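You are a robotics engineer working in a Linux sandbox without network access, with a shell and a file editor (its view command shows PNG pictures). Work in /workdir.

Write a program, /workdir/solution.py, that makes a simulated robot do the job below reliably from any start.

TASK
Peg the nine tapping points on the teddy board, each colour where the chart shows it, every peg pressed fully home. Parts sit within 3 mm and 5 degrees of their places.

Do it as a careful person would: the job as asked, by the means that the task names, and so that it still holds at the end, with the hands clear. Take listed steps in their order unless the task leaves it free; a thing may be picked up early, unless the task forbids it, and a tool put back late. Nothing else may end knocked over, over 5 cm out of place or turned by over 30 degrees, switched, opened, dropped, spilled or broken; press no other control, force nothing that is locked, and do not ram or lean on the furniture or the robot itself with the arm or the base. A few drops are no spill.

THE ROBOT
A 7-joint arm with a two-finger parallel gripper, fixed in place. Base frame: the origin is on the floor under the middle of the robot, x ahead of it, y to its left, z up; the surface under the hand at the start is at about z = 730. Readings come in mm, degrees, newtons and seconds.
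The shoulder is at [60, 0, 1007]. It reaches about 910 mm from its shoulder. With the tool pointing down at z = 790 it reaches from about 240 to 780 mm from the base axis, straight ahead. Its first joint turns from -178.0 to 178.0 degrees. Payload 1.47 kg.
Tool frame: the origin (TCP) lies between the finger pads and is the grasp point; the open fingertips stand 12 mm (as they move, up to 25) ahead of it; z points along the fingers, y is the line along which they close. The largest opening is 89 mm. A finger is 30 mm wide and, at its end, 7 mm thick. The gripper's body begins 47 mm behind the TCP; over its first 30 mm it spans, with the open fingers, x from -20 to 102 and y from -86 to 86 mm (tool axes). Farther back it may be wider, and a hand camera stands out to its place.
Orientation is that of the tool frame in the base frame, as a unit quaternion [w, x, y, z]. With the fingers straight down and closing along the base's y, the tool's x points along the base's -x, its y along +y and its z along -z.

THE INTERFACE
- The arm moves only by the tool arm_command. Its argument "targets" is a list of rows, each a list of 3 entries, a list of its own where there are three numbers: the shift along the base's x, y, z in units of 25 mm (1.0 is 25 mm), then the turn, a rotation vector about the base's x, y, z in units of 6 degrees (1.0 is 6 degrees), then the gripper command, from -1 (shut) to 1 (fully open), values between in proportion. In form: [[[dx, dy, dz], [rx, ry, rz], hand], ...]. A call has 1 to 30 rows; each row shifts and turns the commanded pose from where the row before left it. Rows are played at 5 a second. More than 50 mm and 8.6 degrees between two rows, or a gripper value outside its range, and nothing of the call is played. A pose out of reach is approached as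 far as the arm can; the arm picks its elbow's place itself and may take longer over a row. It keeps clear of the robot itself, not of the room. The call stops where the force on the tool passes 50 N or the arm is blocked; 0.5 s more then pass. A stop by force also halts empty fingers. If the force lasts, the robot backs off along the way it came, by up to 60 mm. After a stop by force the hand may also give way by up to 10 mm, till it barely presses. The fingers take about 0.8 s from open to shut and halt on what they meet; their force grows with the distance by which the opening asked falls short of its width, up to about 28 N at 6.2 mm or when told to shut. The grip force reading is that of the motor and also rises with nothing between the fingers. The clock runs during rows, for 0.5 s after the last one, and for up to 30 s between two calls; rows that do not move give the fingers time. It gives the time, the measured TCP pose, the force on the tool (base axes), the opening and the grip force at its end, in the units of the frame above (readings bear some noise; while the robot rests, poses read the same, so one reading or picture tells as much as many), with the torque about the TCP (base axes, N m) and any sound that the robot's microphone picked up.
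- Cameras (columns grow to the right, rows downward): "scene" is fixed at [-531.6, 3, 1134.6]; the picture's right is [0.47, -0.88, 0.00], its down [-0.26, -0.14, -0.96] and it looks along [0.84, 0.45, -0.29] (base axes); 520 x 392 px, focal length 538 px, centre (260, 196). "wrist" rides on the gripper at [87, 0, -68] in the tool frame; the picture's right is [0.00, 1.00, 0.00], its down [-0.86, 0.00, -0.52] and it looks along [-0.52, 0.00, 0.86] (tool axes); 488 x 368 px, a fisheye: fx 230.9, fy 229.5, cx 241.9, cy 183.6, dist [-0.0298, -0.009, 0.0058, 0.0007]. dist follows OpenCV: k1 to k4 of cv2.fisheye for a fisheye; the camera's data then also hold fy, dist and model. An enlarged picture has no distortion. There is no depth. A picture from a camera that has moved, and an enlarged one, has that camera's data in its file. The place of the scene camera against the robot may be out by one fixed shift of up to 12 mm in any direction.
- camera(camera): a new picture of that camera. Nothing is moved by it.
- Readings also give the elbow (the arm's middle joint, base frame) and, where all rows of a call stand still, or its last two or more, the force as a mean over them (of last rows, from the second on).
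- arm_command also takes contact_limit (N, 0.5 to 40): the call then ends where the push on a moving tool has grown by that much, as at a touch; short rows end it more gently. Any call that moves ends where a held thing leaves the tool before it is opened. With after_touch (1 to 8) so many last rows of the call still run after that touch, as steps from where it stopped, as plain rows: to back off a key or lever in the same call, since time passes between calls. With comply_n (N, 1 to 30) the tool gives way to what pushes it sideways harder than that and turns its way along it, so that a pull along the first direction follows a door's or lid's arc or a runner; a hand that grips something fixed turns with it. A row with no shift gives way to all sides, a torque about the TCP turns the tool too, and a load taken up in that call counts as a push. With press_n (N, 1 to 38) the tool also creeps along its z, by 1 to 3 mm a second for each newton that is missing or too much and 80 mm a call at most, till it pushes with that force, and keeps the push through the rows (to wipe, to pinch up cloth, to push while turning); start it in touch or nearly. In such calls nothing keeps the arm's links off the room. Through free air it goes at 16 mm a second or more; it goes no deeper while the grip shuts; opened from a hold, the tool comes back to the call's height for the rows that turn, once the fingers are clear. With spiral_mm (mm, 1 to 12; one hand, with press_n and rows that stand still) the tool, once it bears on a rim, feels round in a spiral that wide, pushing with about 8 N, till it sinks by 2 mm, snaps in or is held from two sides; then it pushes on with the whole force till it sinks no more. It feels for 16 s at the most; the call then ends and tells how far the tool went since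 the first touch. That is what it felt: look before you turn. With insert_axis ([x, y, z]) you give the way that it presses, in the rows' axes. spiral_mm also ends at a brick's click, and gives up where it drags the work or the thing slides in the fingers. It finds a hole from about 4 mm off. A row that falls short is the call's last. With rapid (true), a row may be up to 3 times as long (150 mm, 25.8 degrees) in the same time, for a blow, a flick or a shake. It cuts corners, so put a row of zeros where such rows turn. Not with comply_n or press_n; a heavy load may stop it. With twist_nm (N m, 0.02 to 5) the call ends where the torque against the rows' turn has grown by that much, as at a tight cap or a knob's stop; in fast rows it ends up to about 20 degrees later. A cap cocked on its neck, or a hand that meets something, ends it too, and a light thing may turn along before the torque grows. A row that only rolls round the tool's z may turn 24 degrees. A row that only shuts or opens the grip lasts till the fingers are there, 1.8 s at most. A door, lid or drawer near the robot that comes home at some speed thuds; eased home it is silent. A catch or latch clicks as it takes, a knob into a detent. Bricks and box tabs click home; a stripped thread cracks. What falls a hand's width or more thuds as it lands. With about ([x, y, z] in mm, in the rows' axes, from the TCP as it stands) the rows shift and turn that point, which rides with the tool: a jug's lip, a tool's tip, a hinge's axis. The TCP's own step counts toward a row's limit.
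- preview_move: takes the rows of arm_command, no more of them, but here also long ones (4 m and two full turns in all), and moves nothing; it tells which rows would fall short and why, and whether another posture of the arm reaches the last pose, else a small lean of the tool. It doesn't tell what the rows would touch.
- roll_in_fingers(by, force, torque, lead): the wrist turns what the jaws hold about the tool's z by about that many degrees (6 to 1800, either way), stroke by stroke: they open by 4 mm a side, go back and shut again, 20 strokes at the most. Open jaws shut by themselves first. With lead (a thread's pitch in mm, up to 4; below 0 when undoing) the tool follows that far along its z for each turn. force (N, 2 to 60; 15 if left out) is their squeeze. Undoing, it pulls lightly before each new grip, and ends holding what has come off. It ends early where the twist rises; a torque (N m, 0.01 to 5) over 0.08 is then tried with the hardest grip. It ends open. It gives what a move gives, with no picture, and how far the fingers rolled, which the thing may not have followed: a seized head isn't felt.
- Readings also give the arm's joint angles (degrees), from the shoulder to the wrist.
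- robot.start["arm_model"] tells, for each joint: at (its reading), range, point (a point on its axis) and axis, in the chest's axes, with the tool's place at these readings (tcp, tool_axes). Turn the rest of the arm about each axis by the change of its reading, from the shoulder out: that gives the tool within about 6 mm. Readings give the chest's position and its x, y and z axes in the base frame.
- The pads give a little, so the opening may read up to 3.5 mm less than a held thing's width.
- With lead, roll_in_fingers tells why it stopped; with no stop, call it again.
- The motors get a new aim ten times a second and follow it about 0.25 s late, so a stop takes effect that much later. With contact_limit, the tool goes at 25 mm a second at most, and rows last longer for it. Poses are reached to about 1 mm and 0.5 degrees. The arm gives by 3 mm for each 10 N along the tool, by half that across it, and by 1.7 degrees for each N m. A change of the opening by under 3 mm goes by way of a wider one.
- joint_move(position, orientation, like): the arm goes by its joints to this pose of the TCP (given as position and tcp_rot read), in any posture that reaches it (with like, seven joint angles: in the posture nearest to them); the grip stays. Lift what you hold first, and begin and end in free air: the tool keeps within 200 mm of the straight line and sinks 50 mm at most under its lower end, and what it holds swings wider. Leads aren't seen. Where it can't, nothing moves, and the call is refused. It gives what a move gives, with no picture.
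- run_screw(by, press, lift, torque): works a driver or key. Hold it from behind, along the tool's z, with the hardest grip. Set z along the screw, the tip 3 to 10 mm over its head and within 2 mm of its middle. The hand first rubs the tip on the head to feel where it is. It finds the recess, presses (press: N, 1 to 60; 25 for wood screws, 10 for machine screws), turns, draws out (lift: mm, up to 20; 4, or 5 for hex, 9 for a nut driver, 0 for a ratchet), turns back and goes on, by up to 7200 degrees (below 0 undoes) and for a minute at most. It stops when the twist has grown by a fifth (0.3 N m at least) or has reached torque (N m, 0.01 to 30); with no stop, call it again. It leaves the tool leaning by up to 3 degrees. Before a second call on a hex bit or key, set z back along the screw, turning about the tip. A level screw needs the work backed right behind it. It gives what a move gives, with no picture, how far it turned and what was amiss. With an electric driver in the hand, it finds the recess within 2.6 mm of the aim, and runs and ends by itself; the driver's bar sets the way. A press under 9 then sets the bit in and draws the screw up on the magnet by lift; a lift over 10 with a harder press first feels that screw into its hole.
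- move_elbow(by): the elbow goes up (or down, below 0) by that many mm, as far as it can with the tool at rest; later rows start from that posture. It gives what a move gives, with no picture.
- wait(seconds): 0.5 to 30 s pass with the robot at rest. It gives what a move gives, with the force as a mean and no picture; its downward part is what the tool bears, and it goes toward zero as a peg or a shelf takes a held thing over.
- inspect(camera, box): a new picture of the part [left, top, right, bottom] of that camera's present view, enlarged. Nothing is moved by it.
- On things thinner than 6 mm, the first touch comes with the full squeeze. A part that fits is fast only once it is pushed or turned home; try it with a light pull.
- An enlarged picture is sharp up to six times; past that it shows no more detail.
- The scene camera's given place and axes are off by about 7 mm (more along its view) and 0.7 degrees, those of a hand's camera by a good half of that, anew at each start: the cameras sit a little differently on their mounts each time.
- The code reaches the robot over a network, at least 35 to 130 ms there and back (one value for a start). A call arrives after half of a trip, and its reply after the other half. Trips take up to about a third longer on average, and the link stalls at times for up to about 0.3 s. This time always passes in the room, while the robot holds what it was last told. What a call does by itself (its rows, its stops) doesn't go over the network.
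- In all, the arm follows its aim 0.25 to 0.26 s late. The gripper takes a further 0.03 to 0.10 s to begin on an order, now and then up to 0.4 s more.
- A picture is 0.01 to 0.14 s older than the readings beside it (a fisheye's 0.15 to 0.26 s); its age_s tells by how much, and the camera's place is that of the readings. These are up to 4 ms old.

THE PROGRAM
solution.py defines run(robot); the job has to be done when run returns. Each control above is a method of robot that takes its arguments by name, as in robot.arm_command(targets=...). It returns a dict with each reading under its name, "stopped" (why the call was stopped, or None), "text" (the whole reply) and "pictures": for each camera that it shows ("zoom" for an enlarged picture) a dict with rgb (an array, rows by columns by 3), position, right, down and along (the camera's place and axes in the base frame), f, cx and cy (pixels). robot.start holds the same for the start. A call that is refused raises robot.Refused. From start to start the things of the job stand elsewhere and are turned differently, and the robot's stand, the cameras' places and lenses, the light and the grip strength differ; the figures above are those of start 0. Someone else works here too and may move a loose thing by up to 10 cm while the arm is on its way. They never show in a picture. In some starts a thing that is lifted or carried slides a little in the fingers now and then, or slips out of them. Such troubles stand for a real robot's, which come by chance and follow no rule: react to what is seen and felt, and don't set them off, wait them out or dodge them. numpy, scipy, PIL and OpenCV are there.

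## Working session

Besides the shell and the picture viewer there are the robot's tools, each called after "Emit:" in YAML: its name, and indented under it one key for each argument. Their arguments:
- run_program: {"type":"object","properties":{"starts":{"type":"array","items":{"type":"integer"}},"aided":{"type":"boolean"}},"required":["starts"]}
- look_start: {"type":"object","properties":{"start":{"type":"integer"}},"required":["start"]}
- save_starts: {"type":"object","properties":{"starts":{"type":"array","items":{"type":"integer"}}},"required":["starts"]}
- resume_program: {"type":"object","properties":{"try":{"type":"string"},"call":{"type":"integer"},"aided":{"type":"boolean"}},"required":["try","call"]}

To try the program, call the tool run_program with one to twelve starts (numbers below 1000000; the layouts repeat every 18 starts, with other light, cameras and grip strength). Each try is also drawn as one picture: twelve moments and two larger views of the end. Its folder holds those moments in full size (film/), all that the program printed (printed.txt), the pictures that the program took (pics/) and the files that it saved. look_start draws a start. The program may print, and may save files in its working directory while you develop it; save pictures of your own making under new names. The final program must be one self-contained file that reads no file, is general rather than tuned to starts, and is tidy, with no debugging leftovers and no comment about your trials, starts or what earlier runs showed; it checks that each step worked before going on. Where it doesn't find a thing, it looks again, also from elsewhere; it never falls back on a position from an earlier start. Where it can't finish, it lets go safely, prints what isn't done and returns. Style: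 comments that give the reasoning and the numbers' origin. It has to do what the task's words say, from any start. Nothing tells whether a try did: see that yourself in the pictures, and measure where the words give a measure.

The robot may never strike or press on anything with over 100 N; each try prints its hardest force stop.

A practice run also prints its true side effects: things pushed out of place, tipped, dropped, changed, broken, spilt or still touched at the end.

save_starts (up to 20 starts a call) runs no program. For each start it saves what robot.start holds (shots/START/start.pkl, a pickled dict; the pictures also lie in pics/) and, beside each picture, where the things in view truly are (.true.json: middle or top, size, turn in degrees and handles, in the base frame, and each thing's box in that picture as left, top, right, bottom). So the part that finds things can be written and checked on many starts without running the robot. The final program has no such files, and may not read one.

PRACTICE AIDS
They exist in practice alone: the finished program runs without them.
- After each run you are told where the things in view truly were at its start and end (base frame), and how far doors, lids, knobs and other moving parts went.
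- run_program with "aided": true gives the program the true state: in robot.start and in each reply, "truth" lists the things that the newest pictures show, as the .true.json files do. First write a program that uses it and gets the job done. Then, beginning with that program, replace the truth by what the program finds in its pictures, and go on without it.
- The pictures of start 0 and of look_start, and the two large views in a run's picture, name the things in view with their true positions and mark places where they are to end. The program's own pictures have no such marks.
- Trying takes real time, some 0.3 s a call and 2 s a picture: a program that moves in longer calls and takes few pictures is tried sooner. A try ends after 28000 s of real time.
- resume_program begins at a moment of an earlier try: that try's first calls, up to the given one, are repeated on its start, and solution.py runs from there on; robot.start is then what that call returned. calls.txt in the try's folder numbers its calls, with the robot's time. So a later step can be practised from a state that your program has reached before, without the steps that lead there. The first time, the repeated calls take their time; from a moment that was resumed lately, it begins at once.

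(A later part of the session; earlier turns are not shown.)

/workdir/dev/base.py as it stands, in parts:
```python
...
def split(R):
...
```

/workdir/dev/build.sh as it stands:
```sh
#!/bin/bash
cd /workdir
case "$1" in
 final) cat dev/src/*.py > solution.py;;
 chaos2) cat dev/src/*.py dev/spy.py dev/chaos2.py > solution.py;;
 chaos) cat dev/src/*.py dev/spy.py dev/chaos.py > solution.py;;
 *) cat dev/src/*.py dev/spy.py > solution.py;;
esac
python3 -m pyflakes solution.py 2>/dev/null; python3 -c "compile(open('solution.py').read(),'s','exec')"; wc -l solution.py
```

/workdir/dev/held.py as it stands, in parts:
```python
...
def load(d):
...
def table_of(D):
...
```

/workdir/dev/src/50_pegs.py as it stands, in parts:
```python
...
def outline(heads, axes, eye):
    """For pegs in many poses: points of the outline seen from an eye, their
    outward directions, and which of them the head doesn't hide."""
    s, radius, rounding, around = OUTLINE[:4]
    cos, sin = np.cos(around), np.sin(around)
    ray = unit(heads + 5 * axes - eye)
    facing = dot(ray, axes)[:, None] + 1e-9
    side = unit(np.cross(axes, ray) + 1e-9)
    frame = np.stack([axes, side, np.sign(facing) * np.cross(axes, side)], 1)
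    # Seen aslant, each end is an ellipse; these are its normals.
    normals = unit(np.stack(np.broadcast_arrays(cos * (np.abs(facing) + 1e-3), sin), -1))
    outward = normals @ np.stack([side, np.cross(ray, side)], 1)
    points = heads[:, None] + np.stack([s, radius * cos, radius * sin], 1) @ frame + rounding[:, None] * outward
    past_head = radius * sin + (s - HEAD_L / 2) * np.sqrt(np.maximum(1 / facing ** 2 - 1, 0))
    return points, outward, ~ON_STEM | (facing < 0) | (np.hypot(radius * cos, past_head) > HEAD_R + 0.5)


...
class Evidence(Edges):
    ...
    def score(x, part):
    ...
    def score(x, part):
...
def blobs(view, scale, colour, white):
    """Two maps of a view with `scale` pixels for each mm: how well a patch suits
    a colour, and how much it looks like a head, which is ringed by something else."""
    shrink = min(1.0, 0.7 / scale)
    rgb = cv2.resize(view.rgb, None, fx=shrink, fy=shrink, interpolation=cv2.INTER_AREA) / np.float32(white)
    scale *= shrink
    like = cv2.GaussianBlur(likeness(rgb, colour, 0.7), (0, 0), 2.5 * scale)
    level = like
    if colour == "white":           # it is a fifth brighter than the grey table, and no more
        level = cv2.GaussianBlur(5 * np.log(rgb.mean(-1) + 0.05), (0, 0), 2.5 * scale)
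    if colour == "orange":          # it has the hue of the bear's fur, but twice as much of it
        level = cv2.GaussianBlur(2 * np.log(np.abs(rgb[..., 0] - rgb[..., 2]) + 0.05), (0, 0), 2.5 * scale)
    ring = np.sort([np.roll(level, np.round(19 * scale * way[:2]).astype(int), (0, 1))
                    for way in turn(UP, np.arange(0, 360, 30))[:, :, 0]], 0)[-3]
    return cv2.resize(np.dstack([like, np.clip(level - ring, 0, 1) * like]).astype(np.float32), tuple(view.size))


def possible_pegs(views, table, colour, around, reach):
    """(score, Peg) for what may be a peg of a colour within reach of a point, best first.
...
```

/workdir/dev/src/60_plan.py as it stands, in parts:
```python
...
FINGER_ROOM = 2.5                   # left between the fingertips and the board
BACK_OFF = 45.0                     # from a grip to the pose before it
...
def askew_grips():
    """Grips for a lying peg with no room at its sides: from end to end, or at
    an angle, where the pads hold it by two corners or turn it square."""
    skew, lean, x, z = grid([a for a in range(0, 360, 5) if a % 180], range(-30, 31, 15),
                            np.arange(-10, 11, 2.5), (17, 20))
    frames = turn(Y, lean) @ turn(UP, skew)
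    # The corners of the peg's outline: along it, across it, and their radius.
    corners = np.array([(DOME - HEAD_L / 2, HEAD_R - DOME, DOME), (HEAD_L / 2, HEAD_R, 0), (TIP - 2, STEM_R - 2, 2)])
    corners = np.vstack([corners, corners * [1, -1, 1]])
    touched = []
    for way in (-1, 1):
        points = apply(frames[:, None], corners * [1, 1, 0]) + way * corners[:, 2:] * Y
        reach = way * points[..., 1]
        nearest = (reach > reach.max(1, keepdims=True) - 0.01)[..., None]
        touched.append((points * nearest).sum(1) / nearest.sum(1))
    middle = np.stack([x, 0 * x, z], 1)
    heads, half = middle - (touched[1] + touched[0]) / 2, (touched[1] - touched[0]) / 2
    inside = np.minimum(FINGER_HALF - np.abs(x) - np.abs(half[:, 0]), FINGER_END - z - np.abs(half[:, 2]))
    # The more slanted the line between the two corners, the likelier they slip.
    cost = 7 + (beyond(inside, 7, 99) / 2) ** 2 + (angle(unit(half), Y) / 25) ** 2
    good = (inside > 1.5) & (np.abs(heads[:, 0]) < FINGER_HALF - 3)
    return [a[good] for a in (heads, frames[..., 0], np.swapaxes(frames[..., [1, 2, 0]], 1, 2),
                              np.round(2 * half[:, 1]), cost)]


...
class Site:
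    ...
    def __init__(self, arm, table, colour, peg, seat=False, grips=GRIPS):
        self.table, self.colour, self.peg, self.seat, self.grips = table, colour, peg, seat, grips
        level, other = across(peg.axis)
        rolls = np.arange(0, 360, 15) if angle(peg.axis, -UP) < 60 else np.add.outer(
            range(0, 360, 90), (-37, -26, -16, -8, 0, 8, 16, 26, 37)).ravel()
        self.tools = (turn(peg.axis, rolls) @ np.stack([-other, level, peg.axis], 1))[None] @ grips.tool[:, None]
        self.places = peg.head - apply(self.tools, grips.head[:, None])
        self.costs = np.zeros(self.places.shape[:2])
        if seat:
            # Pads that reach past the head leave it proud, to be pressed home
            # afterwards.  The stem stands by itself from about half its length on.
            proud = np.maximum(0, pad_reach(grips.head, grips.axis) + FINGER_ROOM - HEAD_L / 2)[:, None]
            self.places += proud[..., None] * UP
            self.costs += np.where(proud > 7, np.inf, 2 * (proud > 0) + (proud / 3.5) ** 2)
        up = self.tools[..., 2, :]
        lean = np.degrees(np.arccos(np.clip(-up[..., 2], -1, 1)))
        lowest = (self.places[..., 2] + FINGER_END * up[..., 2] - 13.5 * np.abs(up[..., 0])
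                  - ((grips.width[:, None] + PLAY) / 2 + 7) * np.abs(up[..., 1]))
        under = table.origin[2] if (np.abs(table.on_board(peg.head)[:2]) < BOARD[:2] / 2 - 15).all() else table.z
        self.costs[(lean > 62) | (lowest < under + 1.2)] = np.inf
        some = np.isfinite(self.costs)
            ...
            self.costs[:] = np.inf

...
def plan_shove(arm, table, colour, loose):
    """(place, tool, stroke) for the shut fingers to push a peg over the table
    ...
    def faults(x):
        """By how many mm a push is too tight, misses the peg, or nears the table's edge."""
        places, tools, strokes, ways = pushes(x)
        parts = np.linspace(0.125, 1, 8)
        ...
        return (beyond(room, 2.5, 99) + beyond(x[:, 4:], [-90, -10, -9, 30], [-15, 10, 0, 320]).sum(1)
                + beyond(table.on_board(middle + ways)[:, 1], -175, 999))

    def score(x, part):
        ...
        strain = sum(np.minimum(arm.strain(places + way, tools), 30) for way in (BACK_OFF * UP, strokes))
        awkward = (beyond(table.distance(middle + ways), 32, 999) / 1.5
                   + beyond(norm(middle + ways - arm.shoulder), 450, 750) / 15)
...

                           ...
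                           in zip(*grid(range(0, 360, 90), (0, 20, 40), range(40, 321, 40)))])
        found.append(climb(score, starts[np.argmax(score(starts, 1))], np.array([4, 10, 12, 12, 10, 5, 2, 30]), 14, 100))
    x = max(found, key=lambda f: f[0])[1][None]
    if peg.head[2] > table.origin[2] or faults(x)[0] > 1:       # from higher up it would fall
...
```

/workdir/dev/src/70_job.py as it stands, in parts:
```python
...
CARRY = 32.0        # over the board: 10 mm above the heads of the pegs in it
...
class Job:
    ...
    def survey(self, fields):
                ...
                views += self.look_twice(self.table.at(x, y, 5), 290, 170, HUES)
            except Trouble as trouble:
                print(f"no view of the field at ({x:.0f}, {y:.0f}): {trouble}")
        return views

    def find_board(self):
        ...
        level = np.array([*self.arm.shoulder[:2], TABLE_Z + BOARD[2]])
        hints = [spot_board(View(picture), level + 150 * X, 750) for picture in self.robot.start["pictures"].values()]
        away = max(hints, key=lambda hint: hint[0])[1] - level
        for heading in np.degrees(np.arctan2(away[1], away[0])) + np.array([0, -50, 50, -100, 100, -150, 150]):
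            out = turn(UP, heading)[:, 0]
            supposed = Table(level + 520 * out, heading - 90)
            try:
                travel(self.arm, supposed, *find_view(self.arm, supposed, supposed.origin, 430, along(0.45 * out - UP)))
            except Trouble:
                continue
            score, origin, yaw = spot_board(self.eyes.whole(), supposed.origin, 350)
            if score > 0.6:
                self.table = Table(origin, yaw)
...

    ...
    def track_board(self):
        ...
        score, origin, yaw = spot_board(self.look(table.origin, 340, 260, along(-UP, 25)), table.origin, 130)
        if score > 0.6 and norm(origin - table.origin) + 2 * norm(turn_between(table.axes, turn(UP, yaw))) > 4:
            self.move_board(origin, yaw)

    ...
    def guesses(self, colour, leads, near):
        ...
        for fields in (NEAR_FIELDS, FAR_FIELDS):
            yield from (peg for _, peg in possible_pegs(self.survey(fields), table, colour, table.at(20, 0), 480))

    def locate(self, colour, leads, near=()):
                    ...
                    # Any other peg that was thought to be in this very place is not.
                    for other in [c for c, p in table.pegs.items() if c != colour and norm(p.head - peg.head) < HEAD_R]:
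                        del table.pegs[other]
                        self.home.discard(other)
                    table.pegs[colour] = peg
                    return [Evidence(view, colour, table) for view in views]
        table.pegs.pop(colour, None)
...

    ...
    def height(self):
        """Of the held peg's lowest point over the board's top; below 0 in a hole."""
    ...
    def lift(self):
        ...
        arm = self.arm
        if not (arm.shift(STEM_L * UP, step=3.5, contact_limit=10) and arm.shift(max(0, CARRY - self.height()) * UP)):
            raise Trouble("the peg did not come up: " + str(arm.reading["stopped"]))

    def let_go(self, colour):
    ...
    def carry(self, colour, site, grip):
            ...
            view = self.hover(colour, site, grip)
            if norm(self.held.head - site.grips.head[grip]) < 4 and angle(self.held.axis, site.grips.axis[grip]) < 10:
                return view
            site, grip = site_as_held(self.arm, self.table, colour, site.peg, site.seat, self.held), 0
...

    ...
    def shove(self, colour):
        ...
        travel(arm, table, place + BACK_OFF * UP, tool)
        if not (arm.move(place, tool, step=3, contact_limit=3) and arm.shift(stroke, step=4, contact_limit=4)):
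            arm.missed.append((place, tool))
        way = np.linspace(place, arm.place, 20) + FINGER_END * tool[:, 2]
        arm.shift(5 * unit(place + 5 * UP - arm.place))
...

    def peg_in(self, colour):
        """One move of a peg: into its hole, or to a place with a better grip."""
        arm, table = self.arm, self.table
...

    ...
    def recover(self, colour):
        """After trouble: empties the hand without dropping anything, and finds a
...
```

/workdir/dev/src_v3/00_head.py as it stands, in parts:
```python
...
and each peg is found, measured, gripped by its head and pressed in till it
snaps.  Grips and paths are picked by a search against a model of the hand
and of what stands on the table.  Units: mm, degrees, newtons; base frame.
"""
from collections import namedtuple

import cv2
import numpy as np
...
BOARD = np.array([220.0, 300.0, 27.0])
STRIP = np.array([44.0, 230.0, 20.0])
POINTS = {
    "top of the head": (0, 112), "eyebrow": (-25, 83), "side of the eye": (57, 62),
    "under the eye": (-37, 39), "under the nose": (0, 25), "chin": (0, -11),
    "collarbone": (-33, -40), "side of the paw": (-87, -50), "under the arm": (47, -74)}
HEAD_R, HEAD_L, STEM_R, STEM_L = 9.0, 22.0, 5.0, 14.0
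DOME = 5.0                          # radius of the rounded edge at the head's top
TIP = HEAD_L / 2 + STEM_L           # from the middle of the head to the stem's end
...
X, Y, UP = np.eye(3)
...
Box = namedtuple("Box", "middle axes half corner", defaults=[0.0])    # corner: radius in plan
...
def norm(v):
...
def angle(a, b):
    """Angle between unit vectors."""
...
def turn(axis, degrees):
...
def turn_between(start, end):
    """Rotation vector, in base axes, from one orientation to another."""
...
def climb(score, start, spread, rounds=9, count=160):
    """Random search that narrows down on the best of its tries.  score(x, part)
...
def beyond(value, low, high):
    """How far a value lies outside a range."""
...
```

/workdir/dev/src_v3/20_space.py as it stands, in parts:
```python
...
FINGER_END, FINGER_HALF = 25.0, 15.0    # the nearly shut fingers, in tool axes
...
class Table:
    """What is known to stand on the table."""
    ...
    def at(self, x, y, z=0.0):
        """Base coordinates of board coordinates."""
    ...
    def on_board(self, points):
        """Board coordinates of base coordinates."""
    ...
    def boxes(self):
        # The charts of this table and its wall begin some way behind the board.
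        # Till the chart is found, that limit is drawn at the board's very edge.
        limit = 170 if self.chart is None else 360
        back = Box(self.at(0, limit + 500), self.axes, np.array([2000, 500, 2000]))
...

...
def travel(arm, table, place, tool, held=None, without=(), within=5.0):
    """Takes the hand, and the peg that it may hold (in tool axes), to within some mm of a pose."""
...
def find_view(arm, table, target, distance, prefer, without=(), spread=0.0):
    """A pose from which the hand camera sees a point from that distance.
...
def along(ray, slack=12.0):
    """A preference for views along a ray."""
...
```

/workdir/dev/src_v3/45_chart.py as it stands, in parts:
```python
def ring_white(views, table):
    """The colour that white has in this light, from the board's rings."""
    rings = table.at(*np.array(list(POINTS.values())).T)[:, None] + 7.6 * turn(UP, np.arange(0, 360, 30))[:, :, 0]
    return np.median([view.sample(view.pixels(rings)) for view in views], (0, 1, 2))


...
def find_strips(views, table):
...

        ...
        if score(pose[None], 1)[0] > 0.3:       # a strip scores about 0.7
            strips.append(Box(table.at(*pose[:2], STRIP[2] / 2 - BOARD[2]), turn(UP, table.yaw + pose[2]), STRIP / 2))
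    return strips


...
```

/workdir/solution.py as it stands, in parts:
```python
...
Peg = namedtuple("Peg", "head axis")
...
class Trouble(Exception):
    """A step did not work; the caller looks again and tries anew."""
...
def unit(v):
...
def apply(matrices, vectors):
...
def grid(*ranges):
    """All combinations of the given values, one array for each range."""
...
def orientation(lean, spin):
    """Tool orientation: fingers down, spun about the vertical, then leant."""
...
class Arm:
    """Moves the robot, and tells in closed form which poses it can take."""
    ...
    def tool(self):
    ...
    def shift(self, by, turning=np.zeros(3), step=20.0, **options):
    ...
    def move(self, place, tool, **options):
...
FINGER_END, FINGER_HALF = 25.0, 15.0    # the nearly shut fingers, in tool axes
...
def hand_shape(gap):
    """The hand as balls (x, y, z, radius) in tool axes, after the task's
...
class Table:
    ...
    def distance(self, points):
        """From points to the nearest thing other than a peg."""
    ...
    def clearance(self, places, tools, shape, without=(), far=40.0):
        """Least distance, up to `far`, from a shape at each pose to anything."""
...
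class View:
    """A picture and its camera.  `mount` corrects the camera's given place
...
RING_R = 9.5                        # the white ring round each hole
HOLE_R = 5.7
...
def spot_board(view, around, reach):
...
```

```bash
cd /workdir && for d in runs/016*; do echo $d; grep -E 'CHAOS|TROUBLE in peg_in|move_board|track_board|= enter|set_aside|press_again|put_down|^= hover|short|out of reach' $d/log.txt | sed -E 's/np\.//g; s/ cpu [0-9]+//' | cut -c1-125; done | head -170
```

```text
runs/016_start19
= hover ('red', [-0.0, 0.2, 17.1], -0.7, 'err [0.1, -0.1, -0.0] tilt 0.5/0')
= enter (True_, [0.2, -0.4, 0.0], -5.0)
CHAOS slide [1.7, 0.0, 6.2] 9.9
= hover ('orange', [7.2, -0.8, 26.6], 31.3, 'err [-0.1, -1.1, -0.2] tilt 8.8/10')
= hover ('orange', [7.0, -1.1, 27.4], 31.1, 'err [0.4, 0.4, -0.8] tilt 0.3/2')
= enter (True_, [0.0, 0.0, 0.0], -5.4)
CHAOS board [-16.6, -19.1, 0.0] -0.9
move_board [-16.6, -19.1, 0.0]
= hover ('yellow', [0.0, -0.3, 20.8], 20.7, 'err [-0.5, 0.2, -0.8] tilt 5.9/2')
track_board 
move_board [16.0, 20.0, 0.0]
= hover ('yellow', [-0.7, -0.2, 21.4], 15.4, 'err [0.9, -1.4, -0.1] tilt 5.5/5')
= enter (True_, [0.8, -1.0, 0.0], -4.4)
CHAOS slide [-0.7, -0.0, 5.6] 0.6
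= hover ('green', [-2.1, -0.5, 23.0], 6.7, 'err [-0.4, 0.3, 0.7] tilt 0.8/1')
= hover ('green', [-2.7, -0.1, 23.1], 7.9, 'err [0.2, 0.6, 1.1] tilt 1.0/2')
= enter (True_, [0.7, -0.6, 0.0], -4.4)
CHAOS slide [2.4, 0.0, 1.6] 15.3
= hover ('blue', [2.2, -0.2, 22.6], 30.0, 'err [-0.4, -0.6, -0.1] tilt 15.0/15')
= hover ('blue', [1.9, 0.1, 22.7], 29.8, 'err [-0.1, 0.1, -0.5] tilt 0.2/1')
= enter (True_, [0.0, 0.0, 0.0], -4.5)
TROUBLE in peg_in the fingers shut to 0.0 mm instead of 18
CHAOS slide [-3.1, 0.0, 0.7] 1.2
CHAOS board [-14.5, 49.5, 0.0] -5.7
move_board [-14.5, 49.5, 0.0]
= hover ('pink', [-2.0, 0.7, 17.2], -2.9, 'err [1.5, -1.0, 1.0] tilt 2.8/1')
track_board 
move_board [16.0, -50.0, 0.0]
= hover ('pink', [-2.2, 0.8, 17.4], -2.5, 'err [1.5, -0.7, 1.0] tilt 0.4/2')
= enter (True_, [-1.1, -0.3, 0.0], -9.5)
= hover ('white', [0.3, -0.3, 17.8], -0.4, 'err [0.7, 0.8, 0.3] tilt 0.4/0')
= enter (True_, [-1.0, -0.4, 0.0], -12.0)
= hover ('purple', [-9.0, 0.2, 20.7], 44.7, 'err [-0.5, 0.4, 0.3] tilt 0.3/0')
put_down purple
= hover ('purple', [-1.3, 0.7, 17.9], -3.5, 'err [-0.7, -0.9, -0.3] tilt 3.7/3')
= enter (True_, [-0.9, -0.5, 0.0], -5.5)
CHAOS slide [6.0, 0.0, 3.0] 5.1
= hover ('black', [15.1, -0.2, 24.2], 49.7, 'err [0.1, -1.5, -0.3] tilt 4.4/5')
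= hover ('black', [15.2, -0.1, 24.2], 49.7, 'err [-0.4, -0.7, -0.8] tilt 0.2/1')
= enter (True_, [0.0, 0.0, 0.0], -10.1)
runs/016_start21
CHAOS slide [0.1, 0.0, 6.0] 7.4
= hover ('red', [1.2, 0.0, 23.5], 0.4, 'err [-0.2, 0.2, 1.0] tilt 7.0/8')
= hover ('red', [1.1, 0.2, 23.6], -0.5, 'err [0.3, 0.3, 1.1] tilt 1.1/1')
= enter (True_, [0.4, -0.3, 0.0], -5.5)
= hover ('orange', [0.3, -0.0, 18.9], 7.8, 'err [-1.0, -0.3, 0.6] tilt 0.6/1')
= enter (True_, [0.3, -0.2, 0.0], -9.8)
TROUBLE in peg_in the peg is no longer where it was
= hover ('blue', [0.0, 0.5, 20.3], 5.6, 'err [-0.6, -0.2, 1.5] tilt 2.1/1')
= enter (True_, [-0.1, 0.0, 0.0], -5.7)
CHAOS slide [3.0, 0.0, 2.7] 0.8
= hover ('purple', [7.7, -0.3, 24.0], 28.2, 'err [0.2, -0.2, -0.7] tilt 2.0/2')
= enter (True_, [0.0, 0.0, 0.0], -6.1)
CHAOS slide [-2.6, 0.0, 1.8] 2.3
= hover ('pink', [-1.5, -0.9, 17.9], -2.3, 'err [-1.5, 1.2, 1.0] tilt 2.1/2')
= enter (True_, [0.5, 0.3, 0.0], -4.9)
   #219 t335 13 [-89.0, -79.1, -43.6]  -> [-28.1, 327.3, 811.4] F [0.2, -0.2, 0.3] gap 24.7  out of reach, approached as far 
CHAOS board [6.6, 9.5, 0.0] -3.8
move_board [6.6, 9.5, 0.0]
= hover ('white', [0.6, -0.6, 17.7], 5.3, 'err [-1.0, 0.4, 1.1] tilt 2.1/1')
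track_board 
move_board [-6.0, -10.0, 0.0]
= hover ('white', [0.9, -0.5, 18.4], 7.6, 'err [-0.2, 0.4, 0.4] tilt 2.3/2')
= enter (True_, [-0.3, 0.6, 0.0], -4.2)
CHAOS slide [0.2, 0.0, 2.5] 8.4
= hover ('black', [-0.1, -0.7, 19.5], 8.5, 'err [-0.7, -0.0, -0.0] tilt 8.4/8')
= enter (True_, [-0.8, 0.6, 0.0], -5.1)
CHAOS slide [-0.2, 0.0, 1.8] 5.2
= hover ('yellow', [-10.2, 0.8, 21.3], 51.8, 'err [-170.7, 82.1, 50.2] tilt 0.6/90')
put_down yellow
= hover ('yellow', [-0.3, -0.1, 16.4], 0.4, 'err [-246.5, 168.0, 50.7] tilt 0.8/90')
= enter (True_, [-0.3, 0.5, 0.0], -4.7)
= hover ('green', [4.3, 1.2, 26.3], 142.9, 'err [-0.7, -1.4, -0.2] tilt 90.4/91')
put_down green
= hover ('green', [-8.2, 1.3, 23.1], 32.2, 'err [-1.0, -0.5, -0.3] tilt 2.2/1')
= enter (True_, [0.0, 0.0, 0.0], -9.0)
press_again green
runs/016_start22
= hover ('red', [-0.1, 0.3, 19.1], 7.8, 'err [-0.1, -0.4, 0.0] tilt 0.4/0')
= enter (True_, [-0.0, 0.5, 0.0], -4.7)
CHAOS slide [3.4, -0.0, 2.7] 9.6
= hover ('orange', [1.9, -0.1, 23.1], 2.6, 'err [-0.3, -2.0, -1.7] tilt 5.0/10')
= hover ('orange', [1.8, 0.1, 23.1], -0.8, 'err [0.0, -2.5, -1.8] tilt 3.3/5')
= enter (True_, [0.0, 0.2, 0.0], -4.9)
CHAOS slide [-0.6, 0.0, 3.0] 12.1
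CHAOS board [17.8, 50.8, 0.0] -3.2
move_board [17.8, 50.8, 0.0]
= hover ('yellow', [0.7, 0.6, 19.8], 9.2, 'err [0.4, -0.1, -0.4] tilt 9.0/12')
track_board 
move_board [-18.0, -50.0, 0.0]
= hover ('yellow', [0.6, 1.1, 19.7], 11.3, 'err [-0.0, -1.3, 0.1] tilt 2.3/3')
= enter (True_, [0.4, -0.6, 0.0], -9.4)
CHAOS slide [-2.6, 0.0, 1.8] 2.1
TROUBLE in peg_in the peg slipped out
CHAOS slide [3.1, 0.0, 3.5] 1.5
= hover ('blue', [6.2, 0.3, 23.8], 12.7, 'err [0.2, -0.9, -0.5] tilt 2.2/2')
= hover ('blue', [6.0, 0.2, 24.0], 12.7, 'err [-0.2, -0.2, -0.4] tilt 0.3/1')
= enter (True_, [0.6, -0.6, 0.0], -4.2)
= hover ('purple', [-0.2, 0.5, 17.7], 1.2, 'err [-0.2, 0.2, -1.1] tilt 1.2/0')
= enter (True_, [0.5, -0.3, 0.0], -4.5)
CHAOS slide [0.7, 0.0, 1.5] 1.1
CHAOS board [-62.4, 0.8, 0.0] -8.1
move_board [-62.4, 0.8, 0.0]
= hover ('pink', [0.9, 1.1, 21.0], 7.0, 'err [-0.5, -1.3, -0.0] tilt 0.6/1')
= enter (False_, [0.0, 0.0, 0.0], -0.6)
track_board 
move_board [62.0, -2.0, 0.0]
= hover ('pink', [0.6, 1.0, 21.0], 5.3, 'err [-0.2, -0.8, 0.5] tilt 1.4/1')
= enter (True_, [0.9, 1.0, 0.0], -4.6)
CHAOS slide [-3.2, 0.0, 5.2] 6.7
= hover ('white', [0.2, 0.4, 19.1], -2.0, 'err [2.3, -0.2, 3.3] tilt 2.3/7')
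= enter (True_, [0.6, 1.2, 0.0], -5.8)
= hover ('black', [-0.7, 0.5, 21.3], 15.0, 'err [-0.9, -0.4, -0.5] tilt 0.3/1')
= enter (True_, [0.7, 1.2, 0.0], -5.3)
press_again white
= hover ('green', [-3.7, -0.1, 24.1], 48.7, 'err [2.4, -2.3, -0.4] tilt 11.4/0')
= hover ('green', [-4.5, -0.3, 24.6], 48.0, 'err [3.1, -3.8, -0.9] tilt 0.9/11')
put_down green
= hover ('green', [-9.7, -0.6, 23.8], 31.0, 'err [1.4, -1.3, -0.5] tilt 1.2/0')
= enter (True_, [0.0, 0.0, 0.0], -5.2)
press_again green
runs/016_start27
CHAOS slide [-0.8, 0.0, 4.9] 10.3
= hover ('red', [5.5, -0.4, 24.8], 32.0, 'err [0.1, -0.3, -0.2] tilt 9.0/10')
= hover ('red', [4.7, -0.6, 25.7], 32.5, 'err [1.6, -0.8, -0.6] tilt 0.7/1')
= enter (True_, [0.0, 0.0, 0.0], -4.7)
= hover ('orange', [0.1, 0.5, 17.1], -0.4, 'err [1.1, -1.1, -0.4] tilt 0.4/0')
= enter (True_, [-0.1, 0.1, 0.0], -14.1)
CHAOS slide [0.8, -0.0, 1.4] 7.0
CHAOS board [-6.7, 16.1, 0.0] 0.6
move_board [-6.7, 16.1, 0.0]
= hover ('yellow', [0.1, 1.4, 19.8], -7.2, 'err [0.1, -1.5, -0.5] tilt 7.4/7')
track_board 
move_board [6.0, -16.0, 0.0]
= hover ('yellow', [-0.0, 1.1, 19.2], -6.8, 'err [-0.2, -1.5, -0.2] tilt 0.5/0')
= enter (True_, [0.2, 0.1, 0.0], -4.9)
CHAOS slide [3.1, 0.0, 4.7] 1.9
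= hover ('green', [2.5, 1.0, 24.6], 5.8, 'err [-0.6, -1.0, -1.2] tilt 1.7/2')
= hover ('green', [3.3, 0.7, 24.2], 4.8, 'err [-0.0, -0.6, -0.3] tilt 1.2/0')
= enter (True_, [0.5, -0.0, 0.0], -4.9)
CHAOS slide [-0.7, 0.0, 6.3] 11.4
= hover ('blue', [1.6, 0.3, 22.3], -6.9, 'err [3.4, -0.8, 2.1] tilt 14.4/11')
= hover ('blue', [1.5, 0.6, 23.2], -7.1, 'err [2.3, -1.2, 2.3] tilt 0.2/3')
= enter (True_, [0.9, -0.1, 0.0], -4.1)
CHAOS slide [2.1, -0.0, 4.7] 9.7
= hover ('purple', [2.0, 1.2, 21.5], 9.7, 'err [0.3, -1.2, -0.2] tilt 9.8/10')
= hover ('purple', [2.2, 1.0, 21.3], 8.9, 'err [0.7, -0.6, 0.4] tilt 0.4/1')
= enter (True_, [0.6, -0.1, 0.0], -4.8)
CHAOS slide [1.7, 0.0, 2.0] 3.5
CHAOS board [2.8, 48.4, 0.0] 10.9
move_board [2.8, 48.4, 0.0]
= hover ('pink', [1.3, 0.9, 23.7], 19.5, 'err [0.8, -1.1, -1.0] tilt 4.3/4')
track_board 
move_board [-2.0, -48.0, 0.0]
= hover ('pink', [1.1, 0.8, 23.6], 18.0, 'err [0.8, -1.4, -0.1] tilt 1.5/1')
= enter (True_, [0.2, -0.7, 0.0], -5.4)
= hover ('white', [-0.5, -0.0, 19.2], 6.0, 'err [0.2, -0.5, -0.5] tilt 1.8/1')
= enter (True_, [-0.1, -0.2, 0.0], -4.3)
   #322 t477 8 [-33.7, 113.8, 2.1]  -> [250.9, 633.1, 818.5] F [0.5, 0.8, 0.5] gap 25.5  out of reach, approached as far as t
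   #323 t478 3 [-2.6, 13.1, 0.3]  -> [251.3, 634.2, 817.4] F [0.0, -0.4, 0.1] gap 25.5  out of reach, approached as far as th
TROUBLE in grasp the arm fell short of its pose
TROUBLE in peg_in the arm fell short of its pose
= hover ('black', [-3.5, 1.0, 19.0], 0.4, 'err [0.7, -1.1, 0.1] tilt 0.5/0')
= enter (True_, [-0.1, -0.6, 0.0], -5.3)
```

```bash
cd /workdir && dev/build.sh final; python3 -m pyflakes solution.py; python3 -m pycodestyle --max-line-length=110 solution.py 2>&1 | head; awk 'length>110{print FILENAME": "FNR": "length}' dev/src/*.py; python3 - <<'EOF'
import ast,re
s=open('/workdir/solution.py').read(); t=ast.parse(s)
names=set()
for n in ast.walk(t):
    if isinstance(n,(ast.FunctionDef,ast.ClassDef)): names.add(n.name)
    if isinstance(n,ast.Name) and isinstance(n.ctx,ast.Store): names.add(n.id)
    if isinstance(n,ast.Attribute) and isinstance(n.ctx,ast.Store): names.add(n.attr)
print([n for n in names if len(re.findall(r'\b%s\b'%n,s))<2])
for f in ast.walk(t):
    if isinstance(f,ast.FunctionDef):
        used={n.id for n in ast.walk(f) if isinstance(n,ast.Name) and isinstance(n.ctx,ast.Load)}
        st={n.id for n in ast.walk(f) if isinstance(n,ast.Name) and isinstance(n.ctx,ast.Store)}|{a.arg for a in f.args.args}
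        u=st-used-{'_','self'}
        if u: print(f.name,u)
EOF
grep -n -i -E 'start [0-9]|trial|earlier|run [0-9]|debug|truth' solution.py
```

```text
1688 solution.py
python3.13: No module named pycodestyle
dev/src/45_chart.py: 3: 114
dev/src/45_chart.py: 76: 118
dev/src/50_pegs.py: 33: 112
dev/src/50_pegs.py: 154: 113
dev/src/60_plan.py: 35: 117
dev/src/60_plan.py: 77: 113
dev/src/60_plan.py: 90: 113
dev/src/60_plan.py: 206: 121
dev/src/70_job.py: 61: 118
dev/src/70_job.py: 63: 111
dev/src/70_job.py: 67: 120
dev/src/70_job.py: 101: 111
dev/src/70_job.py: 147: 114
dev/src/70_job.py: 162: 120
dev/src/70_job.py: 222: 118
dev/src/70_job.py: 264: 118
dev/src/70_job.py: 358: 111
['run', '__call__']
prefer {'tools'}
python3.13: No module named pyflakes
```

```bash
cd /workdir && python3 - <<'EOF'
def sub(f,*pairs):
    p='dev/src/'+f; s=open(p).read()
    for a,b in pairs:
        assert s.count(a)==1,(f,a,s.count(a)); s=s.replace(a,b)
    open(p,'w').write(s)
sub('00_head.py',('''snaps.  Grips and paths are picked by a search against a model of the hand
and of what stands on the table.  Units: mm, degrees, newtons; base frame.
''','''snaps.  Grips and paths are picked by a search against a model of the hand
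and of what stands on the table.  A peg that lies awkwardly is first pushed
into the open, or laid on the board and gripped anew.

Units: mm, degrees, newtons; the base frame unless other axes are named.
'''))
sub('20_space.py',('''        # The charts of this table and its wall begin some way behind the board.
        # Till the chart is found, that limit is drawn at the board's very edge.
''','''        # Tall things stand behind the board, so the hand keeps this side of the
        # chart's back; till the chart is found, this side of the board's far edge.
'''))
sub('45_chart.py',('''    rings = table.at(*np.array(list(POINTS.values())).T)[:, None] + 7.6 * turn(UP, np.arange(0, 360, 30))[:, :, 0]
''','''    circle = (HOLE_R + RING_R) / 2 * turn(UP, np.arange(0, 360, 30))[:, :, 0]
    rings = table.at(*np.array(list(POINTS.values())).T)[:, None] + circle
'''),('''            strips.append(Box(table.at(*pose[:2], STRIP[2] / 2 - BOARD[2]), turn(UP, table.yaw + pose[2]), STRIP / 2))
''','''            middle = table.at(*pose[:2], STRIP[2] / 2 - BOARD[2])
            strips.append(Box(middle, turn(UP, table.yaw + pose[2]), STRIP / 2))
'''))
sub('50_pegs.py',('''    points = heads[:, None] + np.stack([s, radius * cos, radius * sin], 1) @ frame + rounding[:, None] * outward
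''','''    points = heads[:, None] + np.stack([s, radius * cos, radius * sin], 1) @ frame
    points += rounding[:, None] * outward
'''),('''    return cv2.resize(np.dstack([like, np.clip(level - ring, 0, 1) * like]).astype(np.float32), tuple(view.size))
''','''    maps = np.dstack([like, np.clip(level - ring, 0, 1) * like])
    return cv2.resize(maps.astype(np.float32), tuple(view.size))
'''))
sub('60_plan.py',('''    corners = np.array([(DOME - HEAD_L / 2, HEAD_R - DOME, DOME), (HEAD_L / 2, HEAD_R, 0), (TIP - 2, STEM_R - 2, 2)])
''','''    corners = np.array([(DOME - HEAD_L / 2, HEAD_R - DOME, DOME), (HEAD_L / 2, HEAD_R, 0),
                        (TIP - 2, STEM_R - 2, 2)])
'''),('''        self.tools = (turn(peg.axis, rolls) @ np.stack([-other, level, peg.axis], 1))[None] @ grips.tool[:, None]
''','''        frames = turn(peg.axis, rolls) @ np.stack([-other, level, peg.axis], 1)
        self.tools = frames[None] @ grips.tool[:, None]
'''),('''        under = table.origin[2] if (np.abs(table.on_board(peg.head)[:2]) < BOARD[:2] / 2 - 15).all() else table.z
''','''        over_board = (np.abs(table.on_board(peg.head)[:2]) < BOARD[:2] / 2 - FINGER_HALF).all()
        under = table.origin[2] if over_board else table.z
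'''),('''        found.append(climb(score, starts[np.argmax(score(starts, 1))], np.array([4, 10, 12, 12, 10, 5, 2, 30]), 14, 100))
''','''        start = starts[np.argmax(score(starts, 1))]
        found.append(climb(score, start, np.array([4, 10, 12, 12, 10, 5, 2, 30]), rounds=14, count=100))
'''),('''        """By how many mm a push is too tight, misses the peg, or nears the table's edge."""
''','''        """By how many mm a push is too tight, misses the peg, or takes it past the
        board's near edge by more than its length, toward the edge of the table."""
'''),("[:, 1], -175, 999))","[:, 1], -BOARD[1] / 2 - TIP, 999))"),
('''        awkward = (beyond(table.distance''','''        # The peg should end with room for a finger on every side, and in easy reach.
        awkward = (beyond(table.distance'''),
("by more than its length, toward","by more than a little, toward"))
sub('70_job.py',('''        hints = [spot_board(View(picture), level + 150 * X, 750) for picture in self.robot.start["pictures"].values()]
        away = max(hints, key=lambda hint: hint[0])[1] - level
        for heading in np.degrees(np.arctan2(away[1], away[0])) + np.array([0, -50, 50, -100, 100, -150, 150]):
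            out = turn(UP, heading)[:, 0]
            supposed = Table(level + 520 * out, heading - 90)
            try:
                travel(self.arm, supposed, *find_view(self.arm, supposed, supposed.origin, 430, along(0.45 * out - UP)))
''','''        hints = [spot_board(View(picture), level + 150 * X, 750)
                 for picture in self.robot.start["pictures"].values()]
        away = max(hints, key=lambda hint: hint[0])[1] - level
        for aside in (0, -50, 50, -100, 100, -150, 150):
            heading = np.degrees(np.arctan2(away[1], away[0])) + aside
            out = turn(UP, heading)[:, 0]
            supposed = Table(level + 520 * out, heading - 90)
            try:
                pose = find_view(self.arm, supposed, supposed.origin, 430, along(0.45 * out - UP))
                travel(self.arm, supposed, *pose)
'''),('''        if score > 0.6 and norm(origin - table.origin) + 2 * norm(turn_between(table.axes, turn(UP, yaw))) > 4:
''','''        moved = norm(origin - table.origin) + 2 * norm(turn_between(table.axes, turn(UP, yaw)))
        if score > 0.6 and moved > 4:           # the match is good to 2 mm and 1 degree
'''),('''            yield from (peg for _, peg in possible_pegs(self.survey(fields), table, colour, table.at(20, 0), 480))
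''','''            views = self.survey(fields)
            yield from (peg for _, peg in possible_pegs(views, table, colour, table.at(20, 0), 480))
'''),('''                    for other in [c for c, p in table.pegs.items() if c != colour and norm(p.head - peg.head) < HEAD_R]:
                        del table.pegs[other]
                        self.home.discard(other)
                    table.pegs[colour] = peg
''','''                    table.pegs = {c: p for c, p in table.pegs.items() if norm(p.head - peg.head) > HEAD_R}
                    table.pegs[colour] = peg
                    self.home.intersection_update(table.pegs)
'''),('''        if not (arm.shift(STEM_L * UP, step=3.5, contact_limit=10) and arm.shift(max(0, CARRY - self.height()) * UP)):
''','''        if not (arm.shift(STEM_L * UP, step=3.5, contact_limit=10)
                and arm.shift(max(0, CARRY - self.height()) * UP)):
'''),('''            if norm(self.held.head - site.grips.head[grip]) < 4 and angle(self.held.axis, site.grips.axis[grip]) < 10:
''','''            if (norm(self.held.head - site.grips.head[grip]) < 4
                    and angle(self.held.axis, site.grips.axis[grip]) < 10):
'''),('''        if not (arm.move(place, tool, step=3, contact_limit=3) and arm.shift(stroke, step=4, contact_limit=4)):
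''','''        if not (arm.move(place, tool, step=3, contact_limit=3)
                and arm.shift(stroke, step=4, contact_limit=4)):
'''),('''            except Trouble as trouble:
                print(f"{colour}: {trouble}")
                self.recover(colour)
''','''            except (Trouble, self.robot.Refused) as trouble:
                print(f"{colour}: {trouble}")
                self.recover(colour)
'''),('''        except Trouble as trouble:
            print(trouble)
''','''        except (Trouble, robot.Refused) as trouble:
            print(trouble)
'''),('''"""One move of a peg: into its hole, or to a place with a better grip."""''','''"""One move of a peg: into its hole, or to where it can be gripped better."""'''))
EOF
dev/build.sh final; awk 'length>110{print FILENAME": "FNR": "length}' dev/src/*.py; sed -n '/^def plan_shove/,/^# ---.*the job/p' solution.py
```

```text
1708 solution.py
def plan_shove(arm, table, colour, loose):
    """(place, tool, stroke) for the shut fingers to push a peg over the table
    into the open.  Other loose pegs in its way may go along."""
    peg, shape = table.pegs[colour], hand_shape(0)
    middle = peg.head + STEM_L / 2 * peg.axis * [1, 1, 0]

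    def pushes(x):
        # The push's heading, the tool's spin and lean, the fingertips' start, the peg's way.
        frames, tools = turn(UP, x[:, 0]), orientation(x[:, 2:4] @ [X, Y], x[:, 0] + x[:, 1])
        places = middle + apply(frames, x[:, 4:7]) - FINGER_END * tools[:, :, 2]
        return places, tools, frames[:, :, 0] * (x[:, 7:] - x[:, 4:5] - TIP), frames[:, :, 0] * x[:, 7:]

    def faults(x):
        """By how many mm a push is too tight, misses the peg, or takes it past the
        board's near edge by more than a little, toward the edge of the table."""
        places, tools, strokes, ways = pushes(x)
        parts = np.linspace(0.125, 1, 8)
        room = np.min([table.clearance(places + rise * UP, tools, shape, far=5) for rise in (0, 15, BACK_OFF)]
                      + [table.clearance(places + part * strokes, tools, shape, loose, 5) for part in parts]
                      + [table.distance(middle + part * ways) - STEM_R for part in parts], 0)
        return (beyond(room, 2.5, 99) + beyond(x[:, 4:], [-90, -10, -9, 30], [-15, 10, 0, 320]).sum(1)
                + beyond(table.on_board(middle + ways)[:, 1], -BOARD[1] / 2 - TIP, 999))

    def score(x, part):
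        places, tools, strokes, ways = pushes(x)
        strain = sum(np.minimum(arm.strain(places + way, tools), 30) for way in (BACK_OFF * UP, strokes))
        # The peg should end with room for a finger on every side, and in easy reach.
        awkward = (beyond(table.distance(middle + ways), 32, 999) / 1.5
                   + beyond(norm(middle + ways - arm.shoulder), 450, 750) / 15)
        return -(10 - 9 * part) * faults(x) - strain / 2 - awkward - x[:, 7] / 100

    outward = np.cross(unit((middle - arm.shoulder) * [1, 1, 0]), UP)[:2]
    found = []
    for heading in table.yaw + np.arange(0, 360, 45):
        starts = np.array([[heading, spin, *(lean * outward), -40, 0, -2, way] for spin, lean, way
                           in zip(*grid(range(0, 360, 90), (0, 20, 40), range(40, 321, 40)))])
        start = starts[np.argmax(score(starts, 1))]
        found.append(climb(score, start, np.array([4, 10, 12, 12, 10, 5, 2, 30]), rounds=14, count=100))
    x = max(found, key=lambda f: f[0])[1][None]
    if peg.head[2] > table.origin[2] or faults(x)[0] > 1:       # from higher up it would fall
        raise Trouble("no room to grip the peg or to push it")
    return [part[0] for part in pushes(x)[:3]]


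# -------------------------------------------------------------------- the job
```

```bash
cd /workdir && python3 - <<'EOF'
p='dev/src/60_plan.py'; s=open(p).read()
s=s[:s.index('def plan_shove')]+'''def plan_shove(arm, table, colour, loose):
    """(place, tool, stroke) for the shut fingers to push a peg over the table
    into the open.  Other loose pegs in its way may go along."""
    peg, shape = table.pegs[colour], hand_shape(0)
    if peg.head[2] > table.origin[2]:
        raise Trouble("no room to grip the peg, and if pushed it would fall")
    middle = peg.head + STEM_L / 2 * peg.axis * [1, 1, 0]

    def pushes(x):
        # `tips` is where the fingertips begin: from the peg, in the axes of the push.
        heading, spin, lean, tips, length = x[:, 0], x[:, 1], x[:, 2:4], x[:, 4:7], x[:, 7:]
        frames, tools = turn(UP, heading), orientation(lean @ [X, Y], heading + spin)
        places = middle + apply(frames, tips) - FINGER_END * tools[:, :, 2]
        return places, tools, frames[:, :, 0] * (length - tips[:, :1] - TIP), frames[:, :, 0] * length

    def faults(x):
        """By how many mm a push is too tight, misses the peg, or takes it toward
        the table's edge, which lies a hand's width before the board."""
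        places, tools, strokes, ways = pushes(x)
        parts = np.linspace(0.125, 1, 8)
        room = np.min([table.clearance(places + rise * UP, tools, shape, far=5) for rise in (0, 15, BACK_OFF)]
                      + [table.clearance(places + part * strokes, tools, shape, loose, 5) for part in parts]
                      + [table.distance(middle + part * ways) - STEM_R for part in parts], 0)
        return (beyond(room, FINGER_ROOM, 99)
                + beyond(x[:, 4:], [-90, -10, -HEAD_R, 30], [-15, 10, 0, 320]).sum(1)
                + beyond(table.on_board(middle + ways)[:, 1], -BOARD[1] / 2 - TIP, 999))

    def score(x, part):
        places, tools, strokes, ways = pushes(x)
        strain = sum(np.minimum(arm.strain(places + way, tools), 30) for way in (BACK_OFF * UP, strokes))
        # The peg should end with room for a finger on every side, and in easy reach.
        awkward = (beyond(table.distance(middle + ways), 32, 999) / 1.5
                   + beyond(norm(middle + ways - arm.shoulder), 450, 750) / 15)
        return -(10 - 9 * part) * faults(x) - strain / 2 - awkward - norm(ways) / 100

    outward = np.cross(unit((middle - arm.shoulder) * [1, 1, 0]), UP)[:2]
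    found = []
    for heading in table.yaw + np.arange(0, 360, 45):
        starts = np.array([[heading, spin, *(lean * outward), -40, 0, -2, length] for spin, lean, length
                           in zip(*grid(range(0, 360, 90), (0, 20, 40), range(40, 321, 40)))])
        start = starts[np.argmax(score(starts, 1))]
        found.append(climb(score, start, np.array([4, 10, 12, 12, 10, 5, 2, 30]), rounds=14, count=100))
    best = max(found, key=lambda f: f[0])[1][None]
    if faults(best)[0] > 1:
        raise Trouble("no room to grip the peg or to push it")
    return [part[0] for part in pushes(best)[:3]]


'''
open(p,'w').write(s)
EOF
cat > /tmp/t35.py <<'EOF'
exec(open('/workdir/dev/held.py').read().split("if __name__")[0])
class R: pass
SEAT=dict(zip(['orange','yellow','green','blue','purple','pink','white','red','black'],POINTS.values()))
bad=pickle.load(open('/workdir/dev/bad6.pkl','rb'))[9:12]
for d,c,p in bad:
    D=load('/workdir/runs/'+d); R.start=D['start']; arm,tb=Arm(R),table_of(D); p=Peg(*p); tb.pegs={o:Peg(tb.at(*SEAT[o],11),-UP) for o in SEAT if o!=c}; tb.pegs[c]=p
    pl,to,st=plan_shove(arm,tb,c,[c]); print(tb.on_board(p.head),tb.on_board(pl),st@tb.axes)
EOF
OMP_NUM_THREADS=1 python3 /tmp/t35.py; dev/build.sh final; awk 'length>110' solution.py; cp solution.py dev/final_a.py
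```

```text
[130.54  18.76 -18.  ] [128.18 -19.89   4.88] [ 5.11 72.06  0.  ]
[135.26  97.44 -18.  ] [126.59 132.81   6.09] [   4.04 -281.88    0.  ]
[-136.1    47.49  -18.  ] [-130.69   83.93    4.83] [  3.54 -67.02   0.  ]
1712 solution.py
```

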